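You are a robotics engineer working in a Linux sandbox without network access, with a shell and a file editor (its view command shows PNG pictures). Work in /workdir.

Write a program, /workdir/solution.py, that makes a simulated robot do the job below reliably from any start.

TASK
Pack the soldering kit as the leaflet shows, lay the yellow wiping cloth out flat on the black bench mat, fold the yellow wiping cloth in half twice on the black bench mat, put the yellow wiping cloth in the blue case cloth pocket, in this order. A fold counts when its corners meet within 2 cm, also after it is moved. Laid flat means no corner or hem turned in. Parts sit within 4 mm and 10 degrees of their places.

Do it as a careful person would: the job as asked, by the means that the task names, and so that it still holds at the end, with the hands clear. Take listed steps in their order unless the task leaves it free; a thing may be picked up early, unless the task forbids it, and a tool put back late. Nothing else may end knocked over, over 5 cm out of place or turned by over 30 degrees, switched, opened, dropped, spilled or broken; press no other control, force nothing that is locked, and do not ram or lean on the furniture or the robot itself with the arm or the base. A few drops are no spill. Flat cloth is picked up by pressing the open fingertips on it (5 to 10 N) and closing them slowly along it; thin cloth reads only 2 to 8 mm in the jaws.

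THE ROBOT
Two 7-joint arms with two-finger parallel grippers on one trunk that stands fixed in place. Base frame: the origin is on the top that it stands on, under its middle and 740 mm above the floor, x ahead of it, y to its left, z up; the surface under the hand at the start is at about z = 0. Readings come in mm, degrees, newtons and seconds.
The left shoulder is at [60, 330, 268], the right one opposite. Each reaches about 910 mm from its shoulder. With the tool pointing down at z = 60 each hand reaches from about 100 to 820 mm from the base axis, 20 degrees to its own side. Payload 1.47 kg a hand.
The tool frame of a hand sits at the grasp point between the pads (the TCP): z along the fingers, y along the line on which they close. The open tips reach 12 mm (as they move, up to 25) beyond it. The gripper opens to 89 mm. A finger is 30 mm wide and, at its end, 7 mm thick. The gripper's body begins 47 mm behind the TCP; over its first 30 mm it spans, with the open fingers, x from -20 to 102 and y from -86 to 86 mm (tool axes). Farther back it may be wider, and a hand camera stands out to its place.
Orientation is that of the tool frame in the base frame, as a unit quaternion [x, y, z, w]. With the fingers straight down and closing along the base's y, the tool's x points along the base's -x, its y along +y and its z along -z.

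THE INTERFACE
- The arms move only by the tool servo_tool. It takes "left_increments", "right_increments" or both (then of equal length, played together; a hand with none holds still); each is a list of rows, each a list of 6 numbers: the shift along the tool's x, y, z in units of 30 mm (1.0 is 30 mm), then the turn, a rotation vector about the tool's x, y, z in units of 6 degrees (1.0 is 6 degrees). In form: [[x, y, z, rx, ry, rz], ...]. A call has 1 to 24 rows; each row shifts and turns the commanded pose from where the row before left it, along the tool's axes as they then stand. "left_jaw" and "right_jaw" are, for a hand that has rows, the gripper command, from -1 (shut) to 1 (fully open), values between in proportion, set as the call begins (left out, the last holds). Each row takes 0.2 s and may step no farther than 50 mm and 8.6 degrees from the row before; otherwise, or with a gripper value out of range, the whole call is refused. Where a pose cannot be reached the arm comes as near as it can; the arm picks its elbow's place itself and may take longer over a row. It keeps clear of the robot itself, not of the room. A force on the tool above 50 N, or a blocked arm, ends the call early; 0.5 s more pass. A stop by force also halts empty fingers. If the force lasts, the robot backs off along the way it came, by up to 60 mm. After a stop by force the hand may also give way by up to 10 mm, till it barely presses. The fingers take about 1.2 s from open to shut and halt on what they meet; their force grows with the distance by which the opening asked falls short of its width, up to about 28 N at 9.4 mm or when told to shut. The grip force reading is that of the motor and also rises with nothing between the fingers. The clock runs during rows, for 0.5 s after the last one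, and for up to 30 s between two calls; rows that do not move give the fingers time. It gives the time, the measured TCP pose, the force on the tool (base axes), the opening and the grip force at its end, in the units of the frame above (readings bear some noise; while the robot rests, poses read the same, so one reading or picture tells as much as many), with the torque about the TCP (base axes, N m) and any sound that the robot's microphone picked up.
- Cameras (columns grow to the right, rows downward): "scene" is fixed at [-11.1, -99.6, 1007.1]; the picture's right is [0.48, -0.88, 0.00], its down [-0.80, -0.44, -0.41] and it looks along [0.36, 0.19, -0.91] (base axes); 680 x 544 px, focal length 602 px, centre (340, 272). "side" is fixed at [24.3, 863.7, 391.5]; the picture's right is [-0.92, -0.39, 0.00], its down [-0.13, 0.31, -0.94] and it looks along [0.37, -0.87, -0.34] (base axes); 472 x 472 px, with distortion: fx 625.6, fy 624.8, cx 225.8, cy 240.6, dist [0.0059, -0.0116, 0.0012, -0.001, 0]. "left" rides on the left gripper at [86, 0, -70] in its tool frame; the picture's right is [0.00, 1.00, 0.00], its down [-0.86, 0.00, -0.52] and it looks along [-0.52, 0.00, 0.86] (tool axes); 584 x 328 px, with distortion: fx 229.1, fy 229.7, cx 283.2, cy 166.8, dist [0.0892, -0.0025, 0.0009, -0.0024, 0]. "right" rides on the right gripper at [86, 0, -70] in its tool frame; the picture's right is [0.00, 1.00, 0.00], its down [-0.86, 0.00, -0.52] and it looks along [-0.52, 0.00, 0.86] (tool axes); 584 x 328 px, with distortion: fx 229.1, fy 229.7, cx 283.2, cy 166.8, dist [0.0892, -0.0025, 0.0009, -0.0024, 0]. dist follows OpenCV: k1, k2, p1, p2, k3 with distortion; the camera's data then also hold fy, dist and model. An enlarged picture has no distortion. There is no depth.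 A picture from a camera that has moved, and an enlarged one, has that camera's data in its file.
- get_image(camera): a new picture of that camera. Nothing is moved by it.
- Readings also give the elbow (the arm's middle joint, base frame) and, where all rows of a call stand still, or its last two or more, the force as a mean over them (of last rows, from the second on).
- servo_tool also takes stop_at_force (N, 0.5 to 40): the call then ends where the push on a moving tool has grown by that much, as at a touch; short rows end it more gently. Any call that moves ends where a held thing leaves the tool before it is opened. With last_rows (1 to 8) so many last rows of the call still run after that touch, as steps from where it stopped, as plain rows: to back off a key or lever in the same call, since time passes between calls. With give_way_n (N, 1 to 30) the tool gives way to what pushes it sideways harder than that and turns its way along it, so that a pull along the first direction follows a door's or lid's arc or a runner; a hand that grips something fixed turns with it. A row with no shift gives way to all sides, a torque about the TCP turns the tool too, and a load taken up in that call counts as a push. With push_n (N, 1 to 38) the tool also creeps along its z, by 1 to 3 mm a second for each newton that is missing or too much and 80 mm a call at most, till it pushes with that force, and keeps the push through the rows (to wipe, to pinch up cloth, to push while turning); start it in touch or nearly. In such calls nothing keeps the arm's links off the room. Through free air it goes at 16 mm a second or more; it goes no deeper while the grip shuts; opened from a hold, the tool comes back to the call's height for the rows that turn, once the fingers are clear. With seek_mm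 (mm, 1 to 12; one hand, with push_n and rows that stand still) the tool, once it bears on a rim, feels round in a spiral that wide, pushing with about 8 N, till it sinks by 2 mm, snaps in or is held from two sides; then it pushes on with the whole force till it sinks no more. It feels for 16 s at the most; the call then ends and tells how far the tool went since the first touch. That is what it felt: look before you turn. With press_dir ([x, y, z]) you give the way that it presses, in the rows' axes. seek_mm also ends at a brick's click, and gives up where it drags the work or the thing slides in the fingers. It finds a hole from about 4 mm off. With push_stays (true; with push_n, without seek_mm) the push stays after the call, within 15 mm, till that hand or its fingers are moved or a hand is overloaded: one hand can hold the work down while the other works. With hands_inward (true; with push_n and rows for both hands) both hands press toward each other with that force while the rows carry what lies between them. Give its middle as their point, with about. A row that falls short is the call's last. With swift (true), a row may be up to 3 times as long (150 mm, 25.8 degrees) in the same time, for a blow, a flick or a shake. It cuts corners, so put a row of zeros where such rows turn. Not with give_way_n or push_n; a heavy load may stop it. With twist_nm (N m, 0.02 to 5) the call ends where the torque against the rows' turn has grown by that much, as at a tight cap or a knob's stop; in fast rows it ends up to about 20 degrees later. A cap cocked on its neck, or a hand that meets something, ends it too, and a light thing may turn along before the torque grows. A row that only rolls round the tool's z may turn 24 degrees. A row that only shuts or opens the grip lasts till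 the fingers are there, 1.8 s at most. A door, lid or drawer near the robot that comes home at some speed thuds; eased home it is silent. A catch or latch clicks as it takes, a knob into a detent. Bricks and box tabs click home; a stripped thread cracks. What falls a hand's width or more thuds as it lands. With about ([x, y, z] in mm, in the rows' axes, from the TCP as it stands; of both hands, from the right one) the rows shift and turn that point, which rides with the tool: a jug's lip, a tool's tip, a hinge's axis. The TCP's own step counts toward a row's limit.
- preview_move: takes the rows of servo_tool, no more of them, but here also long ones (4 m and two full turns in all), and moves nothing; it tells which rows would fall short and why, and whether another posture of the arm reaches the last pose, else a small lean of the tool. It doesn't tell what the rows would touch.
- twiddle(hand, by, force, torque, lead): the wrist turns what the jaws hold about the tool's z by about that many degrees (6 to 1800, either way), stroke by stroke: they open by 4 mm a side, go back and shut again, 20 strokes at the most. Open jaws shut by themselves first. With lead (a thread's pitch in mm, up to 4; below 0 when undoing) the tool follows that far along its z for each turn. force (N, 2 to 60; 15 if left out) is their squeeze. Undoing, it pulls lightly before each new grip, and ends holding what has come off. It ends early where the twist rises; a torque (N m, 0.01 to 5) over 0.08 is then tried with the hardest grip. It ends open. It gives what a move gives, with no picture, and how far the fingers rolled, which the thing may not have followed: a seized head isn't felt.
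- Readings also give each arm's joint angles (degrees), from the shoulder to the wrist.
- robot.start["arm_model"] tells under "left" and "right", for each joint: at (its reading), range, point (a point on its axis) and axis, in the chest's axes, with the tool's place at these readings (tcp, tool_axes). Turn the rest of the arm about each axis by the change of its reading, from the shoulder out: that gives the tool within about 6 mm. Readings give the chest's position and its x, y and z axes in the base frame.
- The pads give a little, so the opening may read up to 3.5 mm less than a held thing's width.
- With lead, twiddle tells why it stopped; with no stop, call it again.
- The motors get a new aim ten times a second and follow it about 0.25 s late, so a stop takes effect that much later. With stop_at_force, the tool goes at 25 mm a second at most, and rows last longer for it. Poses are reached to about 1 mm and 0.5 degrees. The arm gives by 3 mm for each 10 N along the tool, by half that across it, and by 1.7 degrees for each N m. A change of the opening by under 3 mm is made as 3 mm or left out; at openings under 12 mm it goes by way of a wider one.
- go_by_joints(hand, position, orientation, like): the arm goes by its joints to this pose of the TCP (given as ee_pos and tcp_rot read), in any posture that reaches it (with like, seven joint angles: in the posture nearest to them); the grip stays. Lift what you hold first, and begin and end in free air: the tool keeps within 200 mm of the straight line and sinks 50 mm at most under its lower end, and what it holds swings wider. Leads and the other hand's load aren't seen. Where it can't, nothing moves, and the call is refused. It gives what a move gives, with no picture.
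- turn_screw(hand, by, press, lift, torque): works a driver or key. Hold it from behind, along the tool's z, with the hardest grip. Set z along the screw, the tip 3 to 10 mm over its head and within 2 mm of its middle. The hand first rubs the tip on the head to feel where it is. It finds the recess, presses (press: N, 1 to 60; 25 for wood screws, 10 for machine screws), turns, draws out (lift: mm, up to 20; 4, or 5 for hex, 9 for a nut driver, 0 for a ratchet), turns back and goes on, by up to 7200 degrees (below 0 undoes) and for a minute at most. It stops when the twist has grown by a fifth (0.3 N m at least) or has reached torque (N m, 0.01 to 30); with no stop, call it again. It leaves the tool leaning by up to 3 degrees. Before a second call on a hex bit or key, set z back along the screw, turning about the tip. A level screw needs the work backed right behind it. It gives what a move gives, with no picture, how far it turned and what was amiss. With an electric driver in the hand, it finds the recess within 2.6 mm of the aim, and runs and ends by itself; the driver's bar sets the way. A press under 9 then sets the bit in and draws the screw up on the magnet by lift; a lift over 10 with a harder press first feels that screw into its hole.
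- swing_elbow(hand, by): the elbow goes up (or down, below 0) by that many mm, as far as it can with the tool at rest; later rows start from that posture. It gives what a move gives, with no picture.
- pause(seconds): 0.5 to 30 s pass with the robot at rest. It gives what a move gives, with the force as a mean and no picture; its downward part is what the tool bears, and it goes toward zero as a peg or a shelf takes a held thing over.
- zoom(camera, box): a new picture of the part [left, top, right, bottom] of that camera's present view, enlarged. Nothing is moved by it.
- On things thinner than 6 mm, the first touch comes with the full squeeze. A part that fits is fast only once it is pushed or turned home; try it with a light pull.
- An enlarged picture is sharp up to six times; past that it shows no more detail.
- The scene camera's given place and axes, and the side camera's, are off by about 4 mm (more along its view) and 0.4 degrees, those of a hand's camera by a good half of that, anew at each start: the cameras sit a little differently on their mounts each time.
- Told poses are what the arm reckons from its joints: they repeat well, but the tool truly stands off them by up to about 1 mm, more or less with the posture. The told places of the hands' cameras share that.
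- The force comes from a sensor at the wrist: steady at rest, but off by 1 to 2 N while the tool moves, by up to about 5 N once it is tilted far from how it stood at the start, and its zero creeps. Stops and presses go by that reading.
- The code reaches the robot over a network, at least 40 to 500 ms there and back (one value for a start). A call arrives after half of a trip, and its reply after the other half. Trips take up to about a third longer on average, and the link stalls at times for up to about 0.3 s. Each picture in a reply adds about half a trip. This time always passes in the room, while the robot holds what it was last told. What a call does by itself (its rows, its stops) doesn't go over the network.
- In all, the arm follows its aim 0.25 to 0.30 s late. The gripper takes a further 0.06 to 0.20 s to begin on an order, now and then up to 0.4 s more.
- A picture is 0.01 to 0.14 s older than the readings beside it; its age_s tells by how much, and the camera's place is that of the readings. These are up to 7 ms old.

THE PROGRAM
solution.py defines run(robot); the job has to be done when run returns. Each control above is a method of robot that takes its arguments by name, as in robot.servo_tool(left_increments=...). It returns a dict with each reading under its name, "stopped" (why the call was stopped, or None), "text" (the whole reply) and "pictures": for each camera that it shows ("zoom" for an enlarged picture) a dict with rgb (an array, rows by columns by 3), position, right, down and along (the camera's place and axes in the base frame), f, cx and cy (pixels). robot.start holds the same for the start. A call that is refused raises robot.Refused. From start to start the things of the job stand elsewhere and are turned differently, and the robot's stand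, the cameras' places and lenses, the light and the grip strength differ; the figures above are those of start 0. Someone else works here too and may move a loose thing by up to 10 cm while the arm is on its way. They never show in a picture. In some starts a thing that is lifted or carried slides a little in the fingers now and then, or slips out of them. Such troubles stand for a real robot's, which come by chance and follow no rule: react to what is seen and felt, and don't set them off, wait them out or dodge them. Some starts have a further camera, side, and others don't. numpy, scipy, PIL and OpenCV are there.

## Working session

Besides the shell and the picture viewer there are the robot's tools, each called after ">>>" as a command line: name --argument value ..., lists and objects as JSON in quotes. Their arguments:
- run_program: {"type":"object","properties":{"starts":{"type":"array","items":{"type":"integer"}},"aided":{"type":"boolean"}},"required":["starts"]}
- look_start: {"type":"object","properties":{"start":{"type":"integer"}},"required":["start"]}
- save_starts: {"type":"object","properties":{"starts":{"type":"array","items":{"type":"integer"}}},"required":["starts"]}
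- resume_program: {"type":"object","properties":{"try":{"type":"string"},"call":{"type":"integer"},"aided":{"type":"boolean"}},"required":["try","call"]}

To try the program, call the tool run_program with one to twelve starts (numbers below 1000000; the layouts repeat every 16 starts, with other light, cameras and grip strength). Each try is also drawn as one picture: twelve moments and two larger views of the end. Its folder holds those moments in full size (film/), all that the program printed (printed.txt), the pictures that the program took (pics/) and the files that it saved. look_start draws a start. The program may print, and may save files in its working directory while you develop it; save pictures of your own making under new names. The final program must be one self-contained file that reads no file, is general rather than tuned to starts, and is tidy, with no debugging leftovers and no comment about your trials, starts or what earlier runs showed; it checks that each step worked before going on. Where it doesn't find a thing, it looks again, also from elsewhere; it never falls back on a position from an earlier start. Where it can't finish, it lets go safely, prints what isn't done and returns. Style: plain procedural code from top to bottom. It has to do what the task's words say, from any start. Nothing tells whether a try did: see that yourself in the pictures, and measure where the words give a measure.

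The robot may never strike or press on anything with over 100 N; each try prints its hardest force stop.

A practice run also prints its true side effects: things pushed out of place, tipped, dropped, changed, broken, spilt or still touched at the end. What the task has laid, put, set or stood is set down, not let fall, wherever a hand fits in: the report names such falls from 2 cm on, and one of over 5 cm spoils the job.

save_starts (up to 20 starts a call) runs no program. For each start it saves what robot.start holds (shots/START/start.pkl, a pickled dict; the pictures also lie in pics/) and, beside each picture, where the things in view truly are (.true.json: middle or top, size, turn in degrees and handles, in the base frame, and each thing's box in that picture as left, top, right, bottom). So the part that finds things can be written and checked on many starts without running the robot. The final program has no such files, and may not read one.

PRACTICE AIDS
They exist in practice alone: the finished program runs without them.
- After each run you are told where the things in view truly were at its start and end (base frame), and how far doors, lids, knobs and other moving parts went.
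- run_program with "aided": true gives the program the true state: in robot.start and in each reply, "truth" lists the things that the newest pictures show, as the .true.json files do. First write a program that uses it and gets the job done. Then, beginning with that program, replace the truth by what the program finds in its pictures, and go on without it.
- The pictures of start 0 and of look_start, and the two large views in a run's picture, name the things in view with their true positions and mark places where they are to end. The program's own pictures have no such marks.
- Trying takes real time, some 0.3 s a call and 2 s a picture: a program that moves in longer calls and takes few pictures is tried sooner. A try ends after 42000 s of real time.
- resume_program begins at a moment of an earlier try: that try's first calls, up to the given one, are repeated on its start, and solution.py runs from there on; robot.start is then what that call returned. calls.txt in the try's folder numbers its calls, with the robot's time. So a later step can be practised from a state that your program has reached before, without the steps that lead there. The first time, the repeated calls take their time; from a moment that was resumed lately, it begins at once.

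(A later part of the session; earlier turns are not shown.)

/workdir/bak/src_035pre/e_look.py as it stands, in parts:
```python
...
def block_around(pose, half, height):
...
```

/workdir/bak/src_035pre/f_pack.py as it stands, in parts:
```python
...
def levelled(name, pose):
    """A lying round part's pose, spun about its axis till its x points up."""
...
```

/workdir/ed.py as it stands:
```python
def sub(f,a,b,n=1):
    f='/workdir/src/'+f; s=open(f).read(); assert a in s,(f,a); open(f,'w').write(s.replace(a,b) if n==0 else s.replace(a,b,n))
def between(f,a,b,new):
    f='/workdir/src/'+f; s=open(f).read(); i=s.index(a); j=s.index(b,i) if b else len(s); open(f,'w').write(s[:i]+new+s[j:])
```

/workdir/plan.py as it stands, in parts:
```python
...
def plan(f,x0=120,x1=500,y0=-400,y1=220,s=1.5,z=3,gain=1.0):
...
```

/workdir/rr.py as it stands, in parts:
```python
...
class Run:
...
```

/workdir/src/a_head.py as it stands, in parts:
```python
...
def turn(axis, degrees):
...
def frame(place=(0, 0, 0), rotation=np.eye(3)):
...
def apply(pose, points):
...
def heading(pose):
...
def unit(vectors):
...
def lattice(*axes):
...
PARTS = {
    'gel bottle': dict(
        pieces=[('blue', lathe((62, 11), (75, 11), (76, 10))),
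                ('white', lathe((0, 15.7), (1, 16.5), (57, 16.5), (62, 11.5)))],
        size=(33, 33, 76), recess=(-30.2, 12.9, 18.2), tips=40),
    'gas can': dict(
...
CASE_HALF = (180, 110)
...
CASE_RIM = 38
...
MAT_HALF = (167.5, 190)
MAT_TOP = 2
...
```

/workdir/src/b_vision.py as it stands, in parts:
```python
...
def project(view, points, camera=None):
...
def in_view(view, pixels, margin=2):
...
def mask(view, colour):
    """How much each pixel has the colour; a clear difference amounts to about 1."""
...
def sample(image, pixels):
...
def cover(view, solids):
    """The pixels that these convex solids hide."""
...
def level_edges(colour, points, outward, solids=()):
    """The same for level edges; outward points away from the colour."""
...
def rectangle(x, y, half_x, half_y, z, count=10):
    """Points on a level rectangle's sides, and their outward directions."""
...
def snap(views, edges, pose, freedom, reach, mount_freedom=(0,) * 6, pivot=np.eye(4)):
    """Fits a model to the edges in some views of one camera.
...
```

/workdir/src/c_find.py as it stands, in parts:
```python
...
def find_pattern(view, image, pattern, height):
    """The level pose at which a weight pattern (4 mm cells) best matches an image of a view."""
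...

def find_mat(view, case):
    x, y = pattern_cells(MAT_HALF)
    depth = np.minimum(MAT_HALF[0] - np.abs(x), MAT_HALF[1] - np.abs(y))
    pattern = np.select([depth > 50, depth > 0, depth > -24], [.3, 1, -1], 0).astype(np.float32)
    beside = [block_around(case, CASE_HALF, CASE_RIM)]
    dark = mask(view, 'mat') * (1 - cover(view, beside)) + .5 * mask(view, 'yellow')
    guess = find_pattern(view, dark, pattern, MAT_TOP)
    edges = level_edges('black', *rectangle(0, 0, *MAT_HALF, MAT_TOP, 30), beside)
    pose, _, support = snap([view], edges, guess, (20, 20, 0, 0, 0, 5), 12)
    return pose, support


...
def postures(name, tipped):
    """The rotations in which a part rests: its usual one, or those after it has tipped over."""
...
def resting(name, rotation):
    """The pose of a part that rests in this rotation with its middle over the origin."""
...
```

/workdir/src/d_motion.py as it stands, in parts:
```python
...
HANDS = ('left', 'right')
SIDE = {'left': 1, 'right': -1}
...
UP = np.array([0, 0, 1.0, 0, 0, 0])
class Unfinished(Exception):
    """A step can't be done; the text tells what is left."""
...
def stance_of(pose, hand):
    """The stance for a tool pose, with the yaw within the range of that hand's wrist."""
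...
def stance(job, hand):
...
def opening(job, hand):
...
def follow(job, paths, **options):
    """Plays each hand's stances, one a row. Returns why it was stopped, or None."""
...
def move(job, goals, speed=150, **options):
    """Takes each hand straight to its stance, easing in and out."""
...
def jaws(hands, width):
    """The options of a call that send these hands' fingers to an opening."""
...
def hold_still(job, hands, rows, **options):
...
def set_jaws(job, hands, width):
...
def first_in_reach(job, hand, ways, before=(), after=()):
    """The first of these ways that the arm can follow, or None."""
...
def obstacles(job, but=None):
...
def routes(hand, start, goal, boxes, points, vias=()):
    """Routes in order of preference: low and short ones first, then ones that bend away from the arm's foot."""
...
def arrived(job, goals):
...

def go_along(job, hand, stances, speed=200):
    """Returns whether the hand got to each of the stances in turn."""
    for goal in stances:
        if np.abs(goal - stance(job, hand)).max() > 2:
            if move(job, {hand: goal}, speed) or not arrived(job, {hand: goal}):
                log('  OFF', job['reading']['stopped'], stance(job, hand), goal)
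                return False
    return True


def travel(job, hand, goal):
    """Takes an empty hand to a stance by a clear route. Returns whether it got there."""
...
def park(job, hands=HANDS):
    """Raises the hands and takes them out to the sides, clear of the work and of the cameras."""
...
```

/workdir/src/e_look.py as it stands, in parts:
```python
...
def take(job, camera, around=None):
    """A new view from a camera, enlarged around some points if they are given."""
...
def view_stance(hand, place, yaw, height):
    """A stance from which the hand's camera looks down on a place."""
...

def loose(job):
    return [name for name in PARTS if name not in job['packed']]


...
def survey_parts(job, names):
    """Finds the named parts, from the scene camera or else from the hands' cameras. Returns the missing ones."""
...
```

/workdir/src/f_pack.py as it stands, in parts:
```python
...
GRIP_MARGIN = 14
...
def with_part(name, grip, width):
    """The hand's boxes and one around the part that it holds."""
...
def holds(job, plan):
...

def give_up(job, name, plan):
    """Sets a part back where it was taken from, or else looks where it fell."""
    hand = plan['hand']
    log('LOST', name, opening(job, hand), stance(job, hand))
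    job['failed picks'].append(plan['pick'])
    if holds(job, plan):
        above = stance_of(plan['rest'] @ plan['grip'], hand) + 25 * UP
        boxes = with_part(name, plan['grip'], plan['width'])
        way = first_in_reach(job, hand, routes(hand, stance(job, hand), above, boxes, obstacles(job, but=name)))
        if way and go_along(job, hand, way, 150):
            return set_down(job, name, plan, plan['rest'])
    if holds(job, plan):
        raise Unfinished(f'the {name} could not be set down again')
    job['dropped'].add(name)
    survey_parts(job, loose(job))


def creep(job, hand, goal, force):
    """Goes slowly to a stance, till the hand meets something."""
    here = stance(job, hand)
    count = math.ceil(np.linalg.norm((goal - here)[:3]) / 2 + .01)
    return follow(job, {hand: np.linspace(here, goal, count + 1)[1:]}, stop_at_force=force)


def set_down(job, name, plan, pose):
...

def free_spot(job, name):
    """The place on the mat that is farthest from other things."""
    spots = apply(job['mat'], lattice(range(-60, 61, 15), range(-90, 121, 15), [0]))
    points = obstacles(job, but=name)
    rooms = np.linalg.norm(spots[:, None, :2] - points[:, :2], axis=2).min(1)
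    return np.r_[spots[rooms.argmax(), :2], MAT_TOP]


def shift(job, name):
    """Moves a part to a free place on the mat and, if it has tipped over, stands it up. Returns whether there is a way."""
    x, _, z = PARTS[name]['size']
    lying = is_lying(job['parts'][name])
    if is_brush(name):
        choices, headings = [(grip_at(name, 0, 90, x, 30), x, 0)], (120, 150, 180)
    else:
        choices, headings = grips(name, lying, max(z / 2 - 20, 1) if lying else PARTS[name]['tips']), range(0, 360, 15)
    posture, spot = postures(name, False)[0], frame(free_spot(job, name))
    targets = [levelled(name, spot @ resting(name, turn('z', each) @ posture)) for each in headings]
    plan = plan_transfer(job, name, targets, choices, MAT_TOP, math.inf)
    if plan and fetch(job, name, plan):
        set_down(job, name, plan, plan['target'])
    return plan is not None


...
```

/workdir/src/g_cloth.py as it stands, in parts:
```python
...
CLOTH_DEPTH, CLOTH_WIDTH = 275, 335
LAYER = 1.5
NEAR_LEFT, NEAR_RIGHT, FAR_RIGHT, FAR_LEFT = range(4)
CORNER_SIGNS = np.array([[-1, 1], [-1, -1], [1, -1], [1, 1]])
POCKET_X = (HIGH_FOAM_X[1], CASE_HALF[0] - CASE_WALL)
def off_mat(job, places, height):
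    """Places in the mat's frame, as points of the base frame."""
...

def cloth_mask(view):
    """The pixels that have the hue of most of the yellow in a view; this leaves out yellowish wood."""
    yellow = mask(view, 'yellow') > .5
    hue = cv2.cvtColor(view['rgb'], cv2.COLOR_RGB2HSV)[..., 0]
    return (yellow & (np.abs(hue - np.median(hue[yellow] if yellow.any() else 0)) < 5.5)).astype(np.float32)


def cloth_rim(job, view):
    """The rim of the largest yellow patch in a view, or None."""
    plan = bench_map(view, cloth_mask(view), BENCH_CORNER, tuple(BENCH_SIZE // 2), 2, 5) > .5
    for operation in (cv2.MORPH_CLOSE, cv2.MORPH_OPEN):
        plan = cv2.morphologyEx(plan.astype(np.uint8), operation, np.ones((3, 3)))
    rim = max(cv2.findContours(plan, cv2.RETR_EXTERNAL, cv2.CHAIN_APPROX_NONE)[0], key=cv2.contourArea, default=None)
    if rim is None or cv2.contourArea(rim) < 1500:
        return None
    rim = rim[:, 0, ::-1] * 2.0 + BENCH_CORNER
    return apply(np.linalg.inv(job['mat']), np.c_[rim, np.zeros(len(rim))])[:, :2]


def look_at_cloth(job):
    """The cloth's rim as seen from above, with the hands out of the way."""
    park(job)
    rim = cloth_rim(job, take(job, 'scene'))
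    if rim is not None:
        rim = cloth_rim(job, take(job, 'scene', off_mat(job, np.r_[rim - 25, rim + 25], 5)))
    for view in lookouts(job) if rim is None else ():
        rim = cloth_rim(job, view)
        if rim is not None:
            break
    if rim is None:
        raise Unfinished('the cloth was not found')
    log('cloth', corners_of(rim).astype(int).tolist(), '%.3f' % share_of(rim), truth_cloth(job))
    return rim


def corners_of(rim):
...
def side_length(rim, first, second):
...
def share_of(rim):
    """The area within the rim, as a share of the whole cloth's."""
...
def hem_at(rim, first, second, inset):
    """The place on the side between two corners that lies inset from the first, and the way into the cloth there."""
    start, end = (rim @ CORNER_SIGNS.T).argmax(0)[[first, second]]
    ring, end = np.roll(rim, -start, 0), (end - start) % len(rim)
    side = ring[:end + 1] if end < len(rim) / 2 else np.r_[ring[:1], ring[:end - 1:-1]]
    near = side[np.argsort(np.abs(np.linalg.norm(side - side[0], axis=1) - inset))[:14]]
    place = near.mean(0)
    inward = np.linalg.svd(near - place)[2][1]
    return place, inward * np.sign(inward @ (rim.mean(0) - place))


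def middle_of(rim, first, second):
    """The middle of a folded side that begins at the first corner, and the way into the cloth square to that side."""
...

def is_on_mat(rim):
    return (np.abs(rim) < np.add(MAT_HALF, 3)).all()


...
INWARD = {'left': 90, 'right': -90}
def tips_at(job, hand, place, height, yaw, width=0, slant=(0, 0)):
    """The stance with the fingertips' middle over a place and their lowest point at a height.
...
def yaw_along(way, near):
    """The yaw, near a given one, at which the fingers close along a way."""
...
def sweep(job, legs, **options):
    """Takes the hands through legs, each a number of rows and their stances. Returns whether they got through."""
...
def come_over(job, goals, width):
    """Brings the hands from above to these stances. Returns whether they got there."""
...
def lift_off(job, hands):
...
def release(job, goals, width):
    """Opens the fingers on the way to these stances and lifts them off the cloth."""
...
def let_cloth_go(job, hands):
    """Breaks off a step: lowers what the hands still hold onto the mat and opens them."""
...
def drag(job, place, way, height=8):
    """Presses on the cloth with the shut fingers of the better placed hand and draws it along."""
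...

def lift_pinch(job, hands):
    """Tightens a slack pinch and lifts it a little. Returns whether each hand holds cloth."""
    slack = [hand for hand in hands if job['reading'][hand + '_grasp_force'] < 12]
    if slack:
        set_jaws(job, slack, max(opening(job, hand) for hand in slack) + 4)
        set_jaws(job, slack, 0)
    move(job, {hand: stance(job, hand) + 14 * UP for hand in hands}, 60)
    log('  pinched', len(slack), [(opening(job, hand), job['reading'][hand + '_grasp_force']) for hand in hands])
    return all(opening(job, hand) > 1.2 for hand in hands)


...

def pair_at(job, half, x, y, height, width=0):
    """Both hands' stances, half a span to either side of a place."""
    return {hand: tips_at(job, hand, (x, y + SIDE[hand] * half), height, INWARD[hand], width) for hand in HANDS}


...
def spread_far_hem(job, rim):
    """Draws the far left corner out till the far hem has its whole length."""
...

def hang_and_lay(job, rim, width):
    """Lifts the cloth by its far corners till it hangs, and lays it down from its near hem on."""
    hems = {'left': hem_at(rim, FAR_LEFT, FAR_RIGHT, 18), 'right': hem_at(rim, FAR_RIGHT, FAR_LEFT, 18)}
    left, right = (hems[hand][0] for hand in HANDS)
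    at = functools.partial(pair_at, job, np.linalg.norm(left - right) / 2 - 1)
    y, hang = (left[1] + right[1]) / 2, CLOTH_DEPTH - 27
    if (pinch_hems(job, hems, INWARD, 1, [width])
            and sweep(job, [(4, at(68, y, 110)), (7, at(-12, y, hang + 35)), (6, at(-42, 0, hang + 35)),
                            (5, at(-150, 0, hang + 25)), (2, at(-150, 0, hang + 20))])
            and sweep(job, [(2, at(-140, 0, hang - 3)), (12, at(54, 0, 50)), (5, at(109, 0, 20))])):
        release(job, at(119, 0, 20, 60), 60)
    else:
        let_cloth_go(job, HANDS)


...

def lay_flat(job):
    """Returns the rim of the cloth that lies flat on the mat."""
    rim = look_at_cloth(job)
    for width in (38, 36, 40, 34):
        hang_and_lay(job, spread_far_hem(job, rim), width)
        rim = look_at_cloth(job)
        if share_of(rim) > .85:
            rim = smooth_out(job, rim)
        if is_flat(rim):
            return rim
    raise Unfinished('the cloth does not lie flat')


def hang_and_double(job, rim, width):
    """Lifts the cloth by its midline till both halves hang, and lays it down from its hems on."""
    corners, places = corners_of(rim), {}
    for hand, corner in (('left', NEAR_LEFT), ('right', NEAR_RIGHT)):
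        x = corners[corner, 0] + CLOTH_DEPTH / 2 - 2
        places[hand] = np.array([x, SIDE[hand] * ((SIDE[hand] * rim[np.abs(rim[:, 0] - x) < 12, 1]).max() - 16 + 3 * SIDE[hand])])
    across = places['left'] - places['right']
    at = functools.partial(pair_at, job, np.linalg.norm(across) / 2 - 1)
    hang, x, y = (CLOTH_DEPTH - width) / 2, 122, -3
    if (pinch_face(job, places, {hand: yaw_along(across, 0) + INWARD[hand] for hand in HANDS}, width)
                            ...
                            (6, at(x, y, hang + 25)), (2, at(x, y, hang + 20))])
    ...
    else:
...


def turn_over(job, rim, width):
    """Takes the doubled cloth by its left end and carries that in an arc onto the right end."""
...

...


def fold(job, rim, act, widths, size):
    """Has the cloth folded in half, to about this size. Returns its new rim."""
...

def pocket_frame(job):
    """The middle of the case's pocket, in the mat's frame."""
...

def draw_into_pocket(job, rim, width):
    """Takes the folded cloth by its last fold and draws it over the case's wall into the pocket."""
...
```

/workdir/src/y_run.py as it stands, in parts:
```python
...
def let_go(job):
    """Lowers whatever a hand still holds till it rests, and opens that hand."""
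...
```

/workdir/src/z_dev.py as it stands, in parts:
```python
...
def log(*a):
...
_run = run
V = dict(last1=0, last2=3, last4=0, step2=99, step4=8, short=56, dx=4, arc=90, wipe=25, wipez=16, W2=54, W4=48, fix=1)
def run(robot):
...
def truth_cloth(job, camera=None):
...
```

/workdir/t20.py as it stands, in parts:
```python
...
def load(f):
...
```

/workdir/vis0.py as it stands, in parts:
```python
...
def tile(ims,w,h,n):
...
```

```bash
cd /workdir; mkdir -p bak/src_040; cp src/* bak/src_040/; cat > p1.py <<'E'
from ed import *
sub('c_find.py','''def find_mat(view, case):''','''def mat_edges(case):
    return level_edges('mat', *rectangle(0, 0, *MAT_HALF, MAT_TOP, 30), [block_around(case, CASE_HALF, CASE_RIM)])


def find_mat(view, case):''')
sub('c_find.py','''    beside = [block_around(case, CASE_HALF, CASE_RIM)]
    dark = mask(view, 'mat') * (1 - cover(view, beside)) + .5 * mask(view, 'yellow')
    guess = find_pattern(view, dark, pattern, MAT_TOP)
    edges = level_edges('black', *rectangle(0, 0, *MAT_HALF, MAT_TOP, 30), beside)
    pose, _, support = snap([view], edges, guess, (20, 20, 0, 0, 0, 5), 12)
''','''    dark = mask(view, 'mat') * (1 - cover(view, [block_around(case, CASE_HALF, CASE_RIM)])) + .5 * mask(view, 'yellow')
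    pose, _, support = snap([view], mat_edges(case), find_pattern(view, dark, pattern, MAT_TOP), (20, 20, 0, 0, 0, 5), 12)
''')
sub('e_look.py','''def loose(job):''','''def survey_mat(job):
    """Measures the cleared mat from close by, and with it sets the scene camera's error right once more."""
    park(job, ['right'])
    views, edges = [], mat_edges(job['case'])
    for y, yaw in ((-70, 0), (130, 90), (30, 180)):
        travel(job, 'left', view_stance('left', apply(job['mat'], (0, y, 0)), yaw, 250))
        views.append(take(job, 'left', block_around(job['mat'], np.add(MAT_HALF, 20), MAT_TOP)))
    mat, _, support = snap(views, edges, job['mat'], (10, 10, 0, 0, 0, 2), 12, (1, 1, 1, .2, .2, .2))
    park(job)
    view = take(job, 'scene', block_around(job['mat'], np.add(MAT_HALF, 40), MAT_TOP))
    _, mount, agreement = snap([view], edges, mat, (0,) * 6, 12, (4, 4, 6, .4, .4, .4))
    log('mat', job['mat'][:2, 3], mat[:2, 3], heading(mat), support, agreement)
    if min(support, agreement) > .4:
        job['mat'], job['mounts']['scene'] = mat, job['mounts']['scene'] @ mount


def loose(job):''')
sub('d_motion.py','''        if np.abs(goal - stance(job, hand)).max() > 2:
            if move(job, {hand: goal}, speed) or not arrived(job, {hand: goal}):
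''','''        if np.abs(goal - stance(job, hand)).max() > 2:
            if move(job, {hand: goal}, speed) or not settle(job, {hand: goal}):
''')
sub('d_motion.py','''def go_along(job''','''def settle(job, goals):
    """Makes up for what the arms gave way by, if nothing pushes on them now. Returns whether the hands are there."""
    free = all(np.linalg.norm(job['reading'][hand + '_force']) < 5 for hand in goals)
    if free and not arrived(job, goals) and all(np.abs(stance(job, hand) - goal).max() < 16 for hand, goal in goals.items()):
        move(job, goals)
    return arrived(job, goals)


def go_along(job''')
between('f_pack.py','def give_up(','def creep(','''def give_up(job, name, plan):
    """Sets a part back where it was taken from or else down where it is, and looks where one that has fallen lies."""
    hand = plan['hand']
    log('LOST', name, opening(job, hand), stance(job, hand))
    job['failed picks'].append(plan['pick'])
    if holds(job, plan):
        above = stance_of(plan['rest'] @ plan['grip'], hand) + 25 * UP
        boxes = with_part(name, plan['grip'], plan['width'])
        way = first_in_reach(job, hand, routes(hand, stance(job, hand), above, boxes, obstacles(job, but=name)))
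        if way and go_along(job, hand, way, 150):
            return set_down(job, name, plan, plan['rest'])
    let_go(job, [hand])
    job['dropped'].add(name)
    survey_parts(job, loose(job))


''')
between('f_pack.py','def free_spot(','def shift(','''def free_poses(job, name, rotations):
    """The poses, in these rotations, on the spot of the mat where a part is farthest from other things."""
    points = obstacles(job, but=name)[:, :2]
    spots = apply(job['mat'], lattice(range(-90, 91, 15), range(-90, 121, 15), [MAT_TOP]))
    poses = np.array([[frame(spot) @ resting(name, rotation) for rotation in rotations] for spot in spots])
    axis = lattice([0], [0], np.linspace(0, PARTS[name]['size'][2], 5))
    rooms = np.array([[KDTree(apply(pose, axis)[:, :2]).query(points)[0].min() for pose in row[:3]] for row in poses])
    best = rooms.max(1).argmax()
    return poses[best]


''')
E
grep -n "def between" -A8 ed.py; grep -n "def sub" -A6 ed.py; grep -n "def postures" -A12 src/c_find.py
```

```text
3:def between(f,a,b,new):
4-    f='/workdir/src/'+f; s=open(f).read(); i=s.index(a); j=s.index(b,i) if b else len(s); open(f,'w').write(s[:i]+new+s[j:])
1:def sub(f,a,b,n=1):
2-    f='/workdir/src/'+f; s=open(f).read(); assert a in s,(f,a); open(f,'w').write(s.replace(a,b) if n==0 else s.replace(a,b,n))
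3-def between(f,a,b,new):
4-    f='/workdir/src/'+f; s=open(f).read(); i=s.index(a); j=s.index(b,i) if b else len(s); open(f,'w').write(s[:i]+new+s[j:])
77:def postures(name, tipped):
78-    """The rotations in which a part rests: its usual one, or those after it has tipped over."""
79-    if is_brush(name):
80-        return [] if tipped else [turn('y', 90)]
81-    return [turn('y', 90)] if tipped else [np.eye(3)]
82-
83-
84-def resting(name, rotation):
85-    """The pose of a part that rests in this rotation with its middle over the origin."""
86-    points = hull_of(name) @ rotation.T
87-    return frame((*-points.mean(0)[:2], -points[:, 2].min()), rotation)
88-
89-
```

```bash
cd /workdir; python3 - <<'E'
s=open('p1.py').read()
i=s.index("between('f_pack.py','def free_spot(")
s=s[:i]+'''between('f_pack.py','def free_spot(','def shift(',\'\'\'def free_poses(job, name, rotations):
    """The poses of a part on the mat, in these rotations, that keep it farthest from other things."""
    spots = apply(job['mat'], lattice(range(-60, 61, 15), range(-90, 121, 15), [MAT_TOP]))
    poses = np.array([frame(spot) @ resting(name, rotation) for spot in spots for rotation in rotations])
    axes = poses[:, None, :2, 3] + np.linspace(0, PARTS[name]['size'][2], 5)[:, None] * poses[:, None, :2, 2]
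    rooms = KDTree(obstacles(job, but=name)[:, :2]).query(axes)[0].min(1)
    return [poses[best] for best in np.argsort(-rooms)[:24] if rooms[best] > rooms.max() - 10]


\'\'\')
sub('f_pack.py',\'\'\'    posture, spot = postures(name, False)[0], frame(free_spot(job, name))
    targets = [levelled(name, spot @ resting(name, turn('z', each) @ posture)) for each in headings]
\'\'\',\'\'\'    rotations = [turn('z', each) @ postures(name, False)[0] for each in headings]
    targets = [levelled(name, pose) for pose in free_poses(job, name, rotations)]
\'\'\')
sub('a_head.py','from scipy.spatial.transform','from scipy.spatial import KDTree\\nfrom scipy.spatial.transform')
between('y_run.py','def let_go(','def run(','')
sub('y_run.py','let_go(job)','let_go(job, HANDS)')
sub('f_pack.py','def give_up(',\'\'\'def let_go(job, hands):
    """Lowers whatever these hands still hold till it rests, and opens them."""
    for hand in hands:
        if opening(job, hand) > 1.2 and job['reading'][hand + '_grasp_force'] > 8:
            here = stance(job, hand)
            move(job, {hand: here + (25 - here[2]) * UP}, stop_at_force=4)
            set_jaws(job, [hand], opening(job, hand) + GRIP_MARGIN)
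            lift_off(job, [hand])


def give_up(\'\'\')
between('g_cloth.py','def lift_off(','def release(','')
sub('d_motion.py','def hindrance(',\'\'\'def lift_off(job, hands):
    move(job, {hand: stance(job, hand) + 140 * UP for hand in hands}, 180)


def hindrance(\'\'\')
'''
open('p1.py','w').write(s)
E
python3 p1.py && cat > p2.py <<'E'
from ed import *
between('g_cloth.py','def cloth_mask(','def look_at_cloth(','''def cloth_rim(job, view):
    """The rim of the largest patch that has the hue of the yellow on the mat and in the case, or None."""
    near, right = -MAT_HALF[0] - 60, -2 * MAT_HALF[1]
    x, y = np.mgrid[near:-near, right:MAT_HALF[1] + 2 * CASE_HALF[1] + 60]
    pixels = project(view, off_mat(job, np.dstack([x, y]), 4))
    yellow = (sample(mask(view, 'yellow'), pixels) > .5) & in_view(view, pixels)
    hue, likely = sample(cv2.cvtColor(view['rgb'], cv2.COLOR_RGB2HSV)[..., 0], pixels), yellow & (y > -MAT_HALF[1])
    if likely.sum() < 3000:
        return None
    plan = (yellow & (np.abs(hue - np.median(hue[likely])) < 5.5)).astype(np.uint8)
    for operation in (cv2.MORPH_CLOSE, cv2.MORPH_OPEN):
        plan = cv2.morphologyEx(plan, operation, np.ones((5, 5)))
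    rim = max(cv2.findContours(plan, cv2.RETR_EXTERNAL, cv2.CHAIN_APPROX_NONE)[0], key=cv2.contourArea, default=None)
    return None if rim is None or cv2.contourArea(rim) < 10000 else rim[:, 0, ::-1] + [near, right * 1.0]


''')
sub('g_cloth.py','- inset))[:14]]','- inset))[:28]]')
sub('g_cloth.py','''def is_on_mat(rim):''','''def are_corners_out(rim):
    """Whether the rim has four square corners; one that is turned in shows as blunt."""
    tips = (rim @ CORNER_SIGNS.T).argmax(0)
    before, after = (unit(rim[(tips + steps) % len(rim)] - rim[tips]) for steps in (-25, 25))
    log('  corners', np.degrees(np.arccos((before * after).sum(1))))
    return ((before * after).sum(1) > math.cos(math.radians(118))).all()


def is_on_mat(rim):''')
between('g_cloth.py','def lift_pinch(','def pair_at(','''def empty_hands(job, hands):
    """Tightens slack pinches. Returns the hands that hold no cloth."""
    slack = [hand for hand in hands if job['reading'][hand + '_grasp_force'] < 12]
    if slack:
        set_jaws(job, slack, max(opening(job, hand) for hand in slack) + 4)
        set_jaws(job, slack, 0)
    log('  shut', len(slack), [(opening(job, hand), job['reading'][hand + '_grasp_force']) for hand in hands])
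    return [hand for hand in hands if opening(job, hand) < 1.2]


def lift_pinch(job, hands):
    """Lifts the pinches a little. Returns whether each hand holds cloth."""
    move(job, {hand: stance(job, hand) + 14 * UP for hand in hands}, 60)
    log('  pinched', 0, [(opening(job, hand), job['reading'][hand + '_grasp_force']) for hand in hands])
    return all(opening(job, hand) > 1.2 for hand in hands)


def pinch_hems(job, hems, yaws, layers, reach):
    """With one finger on the cloth, a reach from its hem, each hand gathers that hem. Returns whether all hold it.

    The hand leans so that its other finger bears on the mat, and it moves so that the first one stays in place.
    """
    def stances(width, slant):
        return {hand: tips_at(job, hand, place + (reach - max(width, 6) / 2) * inward, 4 + 2 * layers,
                              yaw_along(inward, yaws[hand]), width, -slant * inward) for hand, (place, inward) in hems.items()}
    width = reach + 5 + .7 * layers
    slant = math.degrees(math.atan((LAYER * layers - .4) / (width + 7)))
    if not come_over(job, stances(width, slant), width):
        return False
    hold_still(job, hems, 3, push_n=8)
    log('  pressed', [(job['reading'][hand + '_force'][2], job['reading'][hand + '_ft_torque']) for hand in hems])
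    paths = {hand: np.linspace(stance(job, hand), goal + (stance(job, hand) - goal) * UP, 4)[1:]
             for hand, goal in stances(0, slant + V['last%d' % layers]).items()}
    if follow(job, paths, push_n=8, **jaws(hems, 0)):
        log('  STOP in pinch', {hand: opening(job, hand) for hand in hems})
    return not empty_hands(job, hems) and lift_pinch(job, hems)


def pinch_face(job, places, yaws, width):
    """With both fingers on the cloth, each hand gathers a crease. Returns whether all hold it."""
    hands = list(places)
    for push in (7, 10, 12):
        if not come_over(job, {hand: tips_at(job, hand, places[hand], 7, yaws[hand], width) for hand in hands}, width):
            return False
        hold_still(job, hands, 3, push_n=push)
        hold_still(job, hands, 3, push_n=push, **jaws(hands, 0))
        hands = empty_hands(job, hands)
        if not hands:
            return lift_pinch(job, places)
        move(job, {hand: stance(job, hand) + 30 * UP for hand in hands}, 100)
    return False


''')
between('g_cloth.py','def hang_and_lay(','def lay_flat(','''def hang_and_lay(job, rim, reach):
    """Lifts the cloth by its far hem till it hangs, and lays it down from its near hem on."""
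    spare = np.clip((side_length(rim, FAR_LEFT, FAR_RIGHT) - 286) / 42, 0, 1)
    insets = [18 + spare * (inset - 18) for inset in V['insets']]
    hems = {'left': hem_at(rim, FAR_LEFT, FAR_RIGHT, insets[0]), 'right': hem_at(rim, FAR_RIGHT, FAR_LEFT, insets[1])}
    left, right = (hems[hand][0] for hand in HANDS)
    at = functools.partial(pair_at, job, np.linalg.norm(left - right) / 2 - 1)
    start, y, hang = (left[1] + right[1]) / 2, (insets[1] - insets[0]) / 2 - 3, CLOTH_DEPTH - 27
    if (pinch_hems(job, hems, INWARD, 1, reach)
            and sweep(job, [(4, at(68, start, 110)), (7, at(-12, start, hang + 35)), (6, at(-42, y, hang + 35)),
                            (5, at(-144, y, hang + 25)), (2, at(-144, y, hang + 20))])
            and sweep(job, [(2, at(-134, y, hang - 3)), (12, at(60, y, 50)), (5, at(115, y, 20))])):
        release(job, at(123, y, 20, 56), 56)
    else:
        let_cloth_go(job, HANDS)


def smooth_out(job, rim):
    """Draws corners outward till no side of the cloth falls short. Returns the new rim."""
    sides = ((NEAR_RIGHT, NEAR_LEFT, CLOTH_WIDTH - 11), (FAR_LEFT, FAR_RIGHT, CLOTH_WIDTH - 6),
             (NEAR_LEFT, FAR_LEFT, CLOTH_DEPTH - 9), (NEAR_RIGHT, FAR_RIGHT, CLOTH_DEPTH - 9))
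    for inset in (10, 6, 2, 8):
        lack, corner, opposite = max((full - side_length(rim, *ends), *ends) for *ends, full in sides)
        if not 6 < lack < 70:
            break
        corners = corners_of(rim)
        way = unit(corners[corner] - corners[opposite])
        inside = -CORNER_SIGNS[corner] * (np.array([22, inset]) if abs(way[1]) > .7 else [inset + 8, 12])
        drag(job, corners[corner] + inside, (lack + 16) * way)
        rim = look_at_cloth(job)
    return rim


def is_flat(rim):
    sides = np.array([side_length(rim, corner, (corner + 1) % 4) for corner in range(4)])
    whole = share_of(rim) > .95 and (sides > np.tile([CLOTH_WIDTH - 18, CLOTH_DEPTH - 18], 2)).all()
    return are_corners_out(rim) and whole and is_on_mat(rim)


''')
sub('g_cloth.py','''    for width in (38, 36, 40, 34):
        hang_and_lay(job, spread_far_hem(job, rim), width)''','''    for reach in (V['reach1'], 33, 37, 31):
        hang_and_lay(job, spread_far_hem(job, rim), reach)''')
sub('g_cloth.py','''    corners, places = corners_of(rim), {}
    for hand, corner in (('left', NEAR_LEFT), ('right', NEAR_RIGHT)):
        x = corners[corner, 0] + CLOTH_DEPTH / 2 - 2
        places[hand] = np.array([x, SIDE[hand] * ((SIDE[hand] * rim[np.abs(rim[:, 0] - x) < 12, 1]).max() - 16 + 3 * SIDE[hand])])
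''','''    places = {'left': hem_at(rim, NEAR_LEFT, FAR_LEFT, CLOTH_DEPTH / 2 - 1)[0] - (0, 16),
              'right': hem_at(rim, NEAR_RIGHT, FAR_RIGHT, CLOTH_DEPTH / 2 - 1)[0] + (0, 16)}
''')
sub('g_cloth.py','/ 2, 122, -3','/ 2, 150, -3')
between('g_cloth.py','def turn_over(','def fold(','''def turn_over(job, rim, reach):
    """Takes the doubled cloth by its left end, carries that in an arc onto the right end and strokes it down."""
    (start, inward), (end, back) = middle_of(rim, FAR_LEFT, NEAR_LEFT), middle_of(rim, FAR_RIGHT, NEAR_RIGHT)
    end = end + (V['dx'], 0)
    yaws, way = (yaw_along(inward, 0), yaw_along(back, 0)), unit(end - start)

    def at(place, height, opened=0, share=1):
        return {'right': tips_at(job, 'right', place, height, np.interp(share, (0, 1), yaws), opened)}
    first, last = start + (reach - 3) * inward, end + (reach + V['short']) * back
    arc = [(1, at(first + (1 - math.cos(math.pi * share)) / 2 * (last - first),
                  17 + 90 * abs(math.sin(math.pi * share)) ** 1.3, 0, share)) for share in np.arange(1, 21) / 20]
    if (pinch_hems(job, {'right': (start, inward)}, {'right': 0}, 2, reach) and 2.7 < opening(job, 'right') < 6
            and sweep(job, arc) and not log('  held', last, truth_cloth(job, 'right'))):
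        opened, corner = at(last + 28 * way, 14, 60), corners_of(rim)[FAR_RIGHT] - (12, 0)
        sweep(job, [(3, opened), (1, opened)], **jaws(opened, 60))
        sweep(job, [(6, at(last + (reach + 4) * way, 16, 60)), (2, at(last + (reach + 4) * way, 65, 60))])
        log('  open', truth_cloth(job, 'right'))
        sweep(job, [(5, at(corner + 90 * back, 65)), (3, at(corner + 90 * back, V['wipez'])), (8, at(corner, V['wipez']))], **jaws(opened, 0))
        lift_off(job, ['right'])
    else:
        let_cloth_go(job, ['right'])


''')
between('g_cloth.py','def draw_into_pocket(',None,'''def draw_into_pocket(job, rim, reach):
    """Takes the folded cloth by its last fold and draws it over the case's wall into the pocket."""
    place, inward = middle_of(rim, FAR_LEFT, NEAR_LEFT)
    pocket = pocket_frame(job)

    def at(x, y, height, opened=0):
        return {'left': tips_at(job, 'left', apply(pocket, (x, y, 0))[:2], height, 180 + heading(pocket), opened)}
    x, y, _ = apply(np.linalg.inv(pocket), np.r_[place, 0])
    if (pinch_hems(job, {'left': (place, inward)}, {'left': 180}, 4, reach)
            and not log('  lifted', truth_cloth(job, 'left'))
            and sweep(job, [(4, at(x + 4, y + 5, 45)), (6, at(-10, -200, 60)), (3, at(-10, -150, 68)), (6, at(-9, -70, 70)),
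                            (7, at(-6, 20, 60)), (5, at(-6, 62, 24))])
            and not log('  in', truth_cloth(job, 'left'))):
        release(job, at(-6, 66, 24, 40), 40)
    else:
        let_cloth_go(job, ['left'])


def stow(job, rim):
    for reach in (V['reach4'], 34, 40):
        draw_into_pocket(job, rim, reach)
        rim = look_at_cloth(job)
        local = apply(np.linalg.inv(pocket_frame(job)), np.c_[rim, np.zeros(len(rim))])
        if (np.abs(local[:, :2]) < [np.ptp(POCKET_X) / 2 + 8, CASE_HALF[1] + 12]).all():
            log('STOWED')
            return
        if not is_on_mat(rim):
            break
    raise Unfinished('the cloth is not in the pocket')


def fold_and_stow(job):
    survey_mat(job)
    rim = lay_flat(job)
    rim = fold(job, rim, hang_and_double, (41, 45, 38), (CLOTH_DEPTH / 2, CLOTH_WIDTH))
    rim = fold(job, rim, turn_over, (V['reach2'], 41, 45, 38), (CLOTH_DEPTH / 2, CLOTH_WIDTH / 2))
    stow(job, rim)
''')
sub('z_dev.py',"V = dict(last1=0, last2=3, last4=0, step2=99, step4=8, short=56, dx=4, arc=90, wipe=25, wipez=16, W2=54, W4=48, fix=1)","V = dict(last1=0, last2=3, last4=0, short=11, dx=4, wipez=21, reach1=35, reach2=41, reach4=27, insets=(18, 18))")
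E
python3 p2.py; grep -n cloth_mask src/*; cat > /tmp/e.py <<'E'
VARIANTS = [dict(insets=i, reach2=b, reach4=c) for i, b, c in [
    ((18, 18), 37, 22), ((60, 18), 41, 27), ((18, 60), 45, 32), ((41, 41), 37, 27),
    ((18, 18), 41, 32), ((60, 18), 45, 22), ((18, 60), 37, 32), ((41, 41), 41, 22),
    ((18, 18), 45, 27), ((60, 18), 37, 32), ((18, 60), 41, 22), ((41, 41), 45, 27)]]
E
./build.sh /tmp/e.py; cat mock.py | head -50
```

```text
"""Dry run of solution.py against a kinematic stand-in (start pictures only)."""
import pickle, sys, os, json, glob, numpy as np
from scipy.spatial.transform import Rotation as R
class Mock:
    class Refused(Exception): pass
    def __init__(s, n):
        s.start = pickle.load(open('/workdir/shots/%d/start.pkl' % n, 'rb'))
        d = json.load(open(glob.glob('/workdir/shots/%d/pics/*scene*.true.json' % n)[0]))
        s.start['truth'] = d if isinstance(d, list) else d['things']
        s.r = dict(s.start); s.r['stopped'] = None
    def reply(s, **k): return {**s.r, 'text': '', **k}
    def servo_tool(s, **k):
        lens = {len(k[h + '_increments']) for h in ('left', 'right') if h + '_increments' in k}
        assert len(lens) == 1 and 1 <= max(lens) <= 24, lens
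        for h in ('left', 'right'):
            p, q = np.array(s.r[h + '_ee_pos'], float), R.from_quat(s.r[h + '_tcp_rot'])
            for row in k.get(h + '_increments', []):
                row = np.array(row)
                if np.linalg.norm(row[:3]) * 30 > 50 or np.linalg.norm(row[3:]) * 6 > 8.6: raise s.Refused('row too long %s' % row)
                p = p + q.apply(row[:3] * 30); q = q * R.from_rotvec(row[3:] * 6, degrees=True)
            s.r[h + '_ee_pos'], s.r[h + '_tcp_rot'] = p.tolist(), q.as_quat().tolist()
            if h + '_jaw' in k:
                w = (k[h + '_jaw'] + 1) * 44.5
                s.r[h + '_opening'] = w + 11 if 21.9 < s.r[h + '_opening'] - w < 25.1 and w > 5 else max(w, 3.0)
        s.r['time'] += .5 + .2 * max(lens)
        return s.reply()
    def get_image(s, camera): return s.reply()
    def zoom(s, camera, box): return s.reply(pictures={'zoom': s.start['pictures'][camera]})
    def pause(s, seconds): return s.reply()
    def preview_move(s, **k): return s.reply()
    def go_by_joints(s, **k): return s.reply()
for n in map(int, sys.argv[1:]):
    d = '/tmp/mock/x_start%d' % n; os.makedirs(d, exist_ok=True); os.chdir(d)
    for f in glob.glob('*.txt'): os.remove(f)
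    g = {}; exec(compile(open('/workdir/solution.py').read(), 'solution.py', 'exec'), g)
    rims = pickle.load(open('/workdir/v/rims.pkl', 'rb')); look = g['look_at_cloth']
    def fake(job): look(job); return rims.pop(0)
    g['look_at_cloth'] = fake
    for f, r in (('is_packed', True),): g[f] = lambda *a, f=g[f], r=r: (f(*a), r)[1]
    g['track_case'] = lambda job, *a, f=g['track_case']: (f(job, *a), job['case'])[1]
    take = g['take']; g['take'] = lambda job, c, a=None: (take(job, c, a), take(job, 'scene'))[1]
    g['calibrate'] = lambda *a: None
    m = Mock(n % 16); g['run'](m); print(n, 'ok, sim', round(m.r['time']))
```

```bash
cd /workdir; for x in "49 374 378" "183 333 337"; do set -- $x; awk -v a=$2 -v b=$3 '{n=substr($1,2)+0} n>=a-2&&n<=b' runs/040_start$1/spy.txt | sed -E 's/.*(\{[^}]*\}).*left_ee_pos: ([^|]*).*left_force: ([^|]*).*left_ft_torque: ([^|]*).*left_opening: ([^|]*).*left_grasp_force: ([^|]*).*/\1 \2 \3 \4 \5 \6/' | sed "s/'//g; s/_increments//g" | cut -c1-190; done; cat > t54.py <<'E'
from rr import *
import time,dev
T=lambda l:np.array([list(map(int,c.split(','))) for c in re.findall(r'\[(-?\d+, -?\d+, -?\d+)\]',l.split(' T ')[1])])
for s in (22,41,139,90,175,99):
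    r=Run('040_start%d'%s); job=pickle.load(open(r.d+'/job.pkl','rb')); r.m=job['mounts']
    for n,l in [(n,l) for n,l in r.log if l.startswith('cloth')][:9:2]:
        if s==22: n-=1
        t=time.time(); rim=cloth_rim(job,r.view(n))
        tips = (rim @ CORNER_SIGNS.T).argmax(0)
        before, after = (unit(rim[(tips + steps) % len(rim)] - rim[tips]) for steps in (-25, 25))
        print(s,n,(corners_of(rim)-T(l)[:,:2]).astype(int).tolist() if ' T ' in l else corners_of(rim).tolist(),'%.3f'%share_of(rim),np.degrees(np.arccos((before*after).sum(1))).astype(int),'%.1fs'%(time.time()-t))
        if s==22: break
E
python3 t54.py; python3 t3.py 2>&1 | tail -20 | cut -c1-150
```

```text
{left: 5, right: 5} [317.7, 156.9, 56.1]  [0.3, 0.5, 0.5]  [-0.06, 0.04, -0.02]  41.2  0.0 
{left: 2, right: 2} [317.2, 157.2, 30.7]  [0.1, 0.9, 0.2]  [-0.13, 0.03, -0.01]  41.2  0.1 
{left: 3, right: 3, push_n: 7} [317.8, 156.8, 27.4]  [-3.1, 2.8, 9.8]  [-0.01, 0.26, 0.02]  41.6  1.7 
{left: 3, right: 3, push_n: 7, left_jaw: -1.0, right_jaw: -1.0} [317.0, 157.8, 28.5]  [0.5, 0.3, 1.2]  [-0.04, 0.08, -0.02]  0.0  22.3 
{right: 1, right_jaw: -0.844943820224719} [317.1, 157.8, 28.5]  [1.3, 0.1, 1.6]  [-0.02, 0.15, -0.01]  0.0  23.0 
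{right: 1, right_jaw: -1.0} [317.0, 157.8, 28.5]  [0.4, 0.6, 1.0]  [-0.1, 0.08, -0.02]  0.0  22.0 
{left: 2, right: 2} [317.1, 157.5, 39.8]  [0.2, 0.4, -0.6]  [-0.05, 0.04, -0.01]  0.0  22.7 
{left: 5, right: 5} [319.4, 156.9, 56.1]  [0.0, 0.0, -0.4]  [0.01, 0.0, 0.0]  41.6  0.0 
{left: 2, right: 2} [319.2, 157.5, 30.1]  [0.0, -0.2, -0.4]  [0.03, 0.0, 0.0]  41.2  0.0 
{left: 3, right: 3, push_n: 7} [320.1, 157.3, 27.3]  [-3.9, 2.6, 11.4]  [0.06, 0.15, 0.03]  42.0  3.0 
{left: 3, right: 3, push_n: 7, left_jaw: -1.0, right_jaw: -1.0} [319.3, 157.5, 28.2]  [0.0, -0.4, 1.5]  [-0.01, 0.03, 0.0]  0.0  0.0 
{left: 1, right: 1, left_jaw: -0.8471910112359551, right_jaw: -0.8471910112359551} [320.2, 157.6, 27.9]  [-2.2, 6.0, 21.8]  [0.18, 0.06, -0.01]  5.2  0.2 
{left: 1, right: 1, left_jaw: -1.0, right_jaw: -1.0} [320.0, 157.3, 27.7]  [0.5, 0.8, 7.0]  [-0.03, 0.02, 0.01]  0.0  14.5 
{left: 2, right: 2} [319.7, 157.0, 40.3]  [0.1, 0.0, -0.5]  [0.0, 0.03, 0.0]  0.0  14.1 
22 249 [[-1, 3], [0, 1], [-2, 0], [5, 1]] 0.669 [103 103 103 123] 0.1s
41 257 [[-1, 2], [-1, 4], [-4, 4], [-1, 1]] 0.625 [ 94  96  94 100] 0.1s
41 289 [[-1, 2], [-1, 1], [-7, -4], [-1, 2]] 0.927 [87 96 95 90] 0.1s
41 315 [[-1, 1], [-2, 2], [-2, 0], [-2, 4]] 0.940 [90 94 99 85] 0.1s
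41 339 [[-1, 2], [-2, 3], [-1, 1], [-1, 3]] 0.924 [90 96 85 85] 0.1s
41 371 [[-1, 2], [-2, 2], [-2, 1], [-1, 3]] 0.911 [90 94 94 87] 0.1s
139 288 [[-1, 3], [-2, 4], [-5, 4], [-2, 1]] 0.627 [94 98 92 97] 0.1s
139 320 [[-2, 2], [-3, 3], [0, -10], [-3, 1]] 0.932 [90 99 76 92] 0.1s
139 345 [[-2, 1], [-4, 3], [0, -5], [-2, -1]] 0.940 [92 94 90 96] 0.1s
139 369 [[-1, 2], [-3, 3], [0, -9], [-2, 0]] 0.913 [92 94 78 92] 0.1s
139 399 [[-2, 1], [-3, 2], [-2, -8], [-1, 0]] 0.923 [92 94 80 99] 0.1s
90 271 [[2, 1], [1, 2], [0, 2], [2, -1]] 0.627 [ 94  96  94 100] 0.1s
90 301 [[2, 1], [1, 1], [0, -3], [1, 1]] 0.984 [90 96 92 94] 0.1s
90 335 [[-128, -9], [-129, -8], [1, 0], [4, 8]] 0.502 [92 94 99 96] 0.1s
90 381 [[-126, 139], [-114, -9], [2, 1], [2, 151]] 0.254 [120 110 104  83] 0.1s
175 249 [[1, 1], [1, 2], [0, 2], [2, -1]] 0.630 [92 96 92 99] 0.1s
175 279 [[1, 0], [1, 1], [0, -4], [1, -1]] 0.986 [87 99 85 90] 0.1s
175 313 [[-129, -7], [-135, -12], [1, -1], [1, 5]] 0.513 [90 90 96 96] 0.1s
175 354 [[-137, 137], [-127, -9], [1, 1], [1, 157]] 0.261 [118 101 104 101] 0.1s
99 402 [[1, 1], [0, 2], [-1, 1], [1, -1]] 0.628 [94 96 92 96] 0.1s
99 431 [[0, 0], [0, 0], [0, -1], [1, 0]] 0.986 [90 92 90 96] 0.1s
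99 459 [[0, 0], [0, 0], [-1, -2], [0, 1]] 0.992 [90 94 90 96] 0.1s
99 498 [[-114, 162], [-132, -10], [1, -3], [25, 161]] 0.256 [99 92 92 88] 0.1s
99 533 [[-129, 157], [-136, -9], [1, 2], [13, 163]] 0.264 [101  92 106 102] 0.1s
0 mat [ 1. -0.] 0.0 0.72 | bot 1/0.93(0.4) can 1/0.69(0.2) bru 2/0.68(0.0) bru 2/0.75(0.0) spo 0/0.95(0.2) ree 0/0.81(0.2) tin 0/0.76(0.4) box 0/1.00(
1 mat [-2. -1.] -0.4 0.64 | bot 1/0.90(0.3) can 1/0.83(0.2) bru 0/0.71(0.0) bru 1/0.74(0.0) spo 1/0.87(0.2) ree 0/0.82(0.2) tin 1/0.80(0.3) box 1/0.86
2 mat [-0. -1.] -0.0 0.64 | bot 1/0.96(0.3) can 2/0.60(0.3) bru 1/0.71(0.0) bru 0/0.68(0.0) spo 1/0.90(0.2) ree 0/0.83(0.3) tin 1/0.80(0.3) box 1/1.00
3 mat [ 1. -1.] 0.0 0.74 | bot 1/0.88(0.3) can 1/0.85(0.1) bru 1/0.74(0.0) bru 2/0.76(0.0) spo 0/0.97(0.1) ree 1/0.75(0.2) tin 1/0.83(0.5) box 1/1.00(
4 mat [ 2. -1.] 0.3 0.72 | bot 0/0.88(0.3) can 1/0.89(0.2) bru 2/0.70(0.0) bru 2/0.78(0.0) spo 1/0.82(0.2) ree 1/0.84(0.2) tin 2/0.88(0.3) box 1/1.00(
5 mat [-1. -0.] 0.1 0.59 | bot 0/0.95(0.4) can 3/0.43(0.1) bru 2/0.90(0.0) bru 2/0.81(0.0) spo 1/0.92(0.2) ree 1/0.87(0.3) tin 1/0.83(0.3) box 1/0.98(
6 mat [-1. -1.] -0.1 0.7 | bot 1/0.93(0.4) can 1/0.72(0.2) bru 1/0.75(0.0) bru 2/0.90(0.0) spo 1/0.88(0.2) ree 0/0.76(0.2) tin 1/0.75(0.2) box 1/0.78(
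7 mat [1. 0.] 0.1 0.74 | bot 1/0.93(0.4) can 1/0.96(0.2) bru 1/0.73(0.0) bru 1/0.67(0.0) spo 0/0.91(0.2) ree 1/0.78(0.1) tin 0/0.80(0.3) box 4/0.61(0.
8 mat [-3. -2.] 0.0 0.67 | bot 1/0.89(0.4) can 2/0.67(0.1) bru 2/0.84(0.0) bru 2/0.69(0.0) spo 2/0.86(0.2) ree 3/0.74(0.2) tin 4/0.93(0.3) box 2/0.87(
9 mat [-0. -1.] -0.1 0.68 | bot 1/0.94(0.4) can 0/0.52(0.2) bru 1/0.83(0.0) bru 1/0.82(0.0) spo 1/0.86(0.2) ree 0/0.74(0.3) tin 1/0.76(0.4) box 2/0.76
10 mat [-0.  0.] -0.2 0.69 | bot 0/0.97(0.3) can 1/0.77(0.3) bru 1/0.76(0.0) bru 1/0.81(0.0) spo 1/0.79(0.1) ree 1/0.85(0.3) tin 1/0.80(0.3) box 1/0.8
11 mat [-0. -0.] 0.2 0.54 | bot 0/0.92(0.3) can 1/0.89(0.2) bru 1/0.62(0.0) bru 1/0.61(0.0) spo 1/0.92(0.3) ree 0/0.98(0.3) tin 1/0.78(0.4) box 1/0.68
12 mat [ 2. -1.] 0.2 0.56 | bot 0/0.95(0.3) can 0/0.95(0.3) bru 1/0.80(0.0) bru 1/0.71(0.0) spo 1/0.83(0.1) ree 0/0.88(0.3) tin 1/0.84(0.3) box 0/0.86
13 mat [ 3. -0.] 0.5 0.71 | bot 1/0.92(0.4) can 1/0.78(0.1) bru 1/0.81(0.0) bru 1/0.81(0.0) spo 1/0.78(0.2) ree 0/0.84(0.3) tin 1/0.83(0.4) box 1/0.94
14 mat [ 0. -1.] 0.0 0.53 | bot 1/0.94(0.3) can 1/0.79(0.2) bru 1/0.69(0.0) bru 0/0.69(0.0) spo 0/0.89(0.1) ree 0/0.83(0.2) tin 1/0.93(0.3) box 1/0.76
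15 mat [-2.  0.] -0.2 0.51 | bot 207/0.29(0.2) can 1/0.92(0.3) bru 72/0.63(0.0) bru 2/0.73(0.0) spo 0/0.89(0.2) ree 1/0.84(0.3) tin 1/0.88(0.3) box 1/
```

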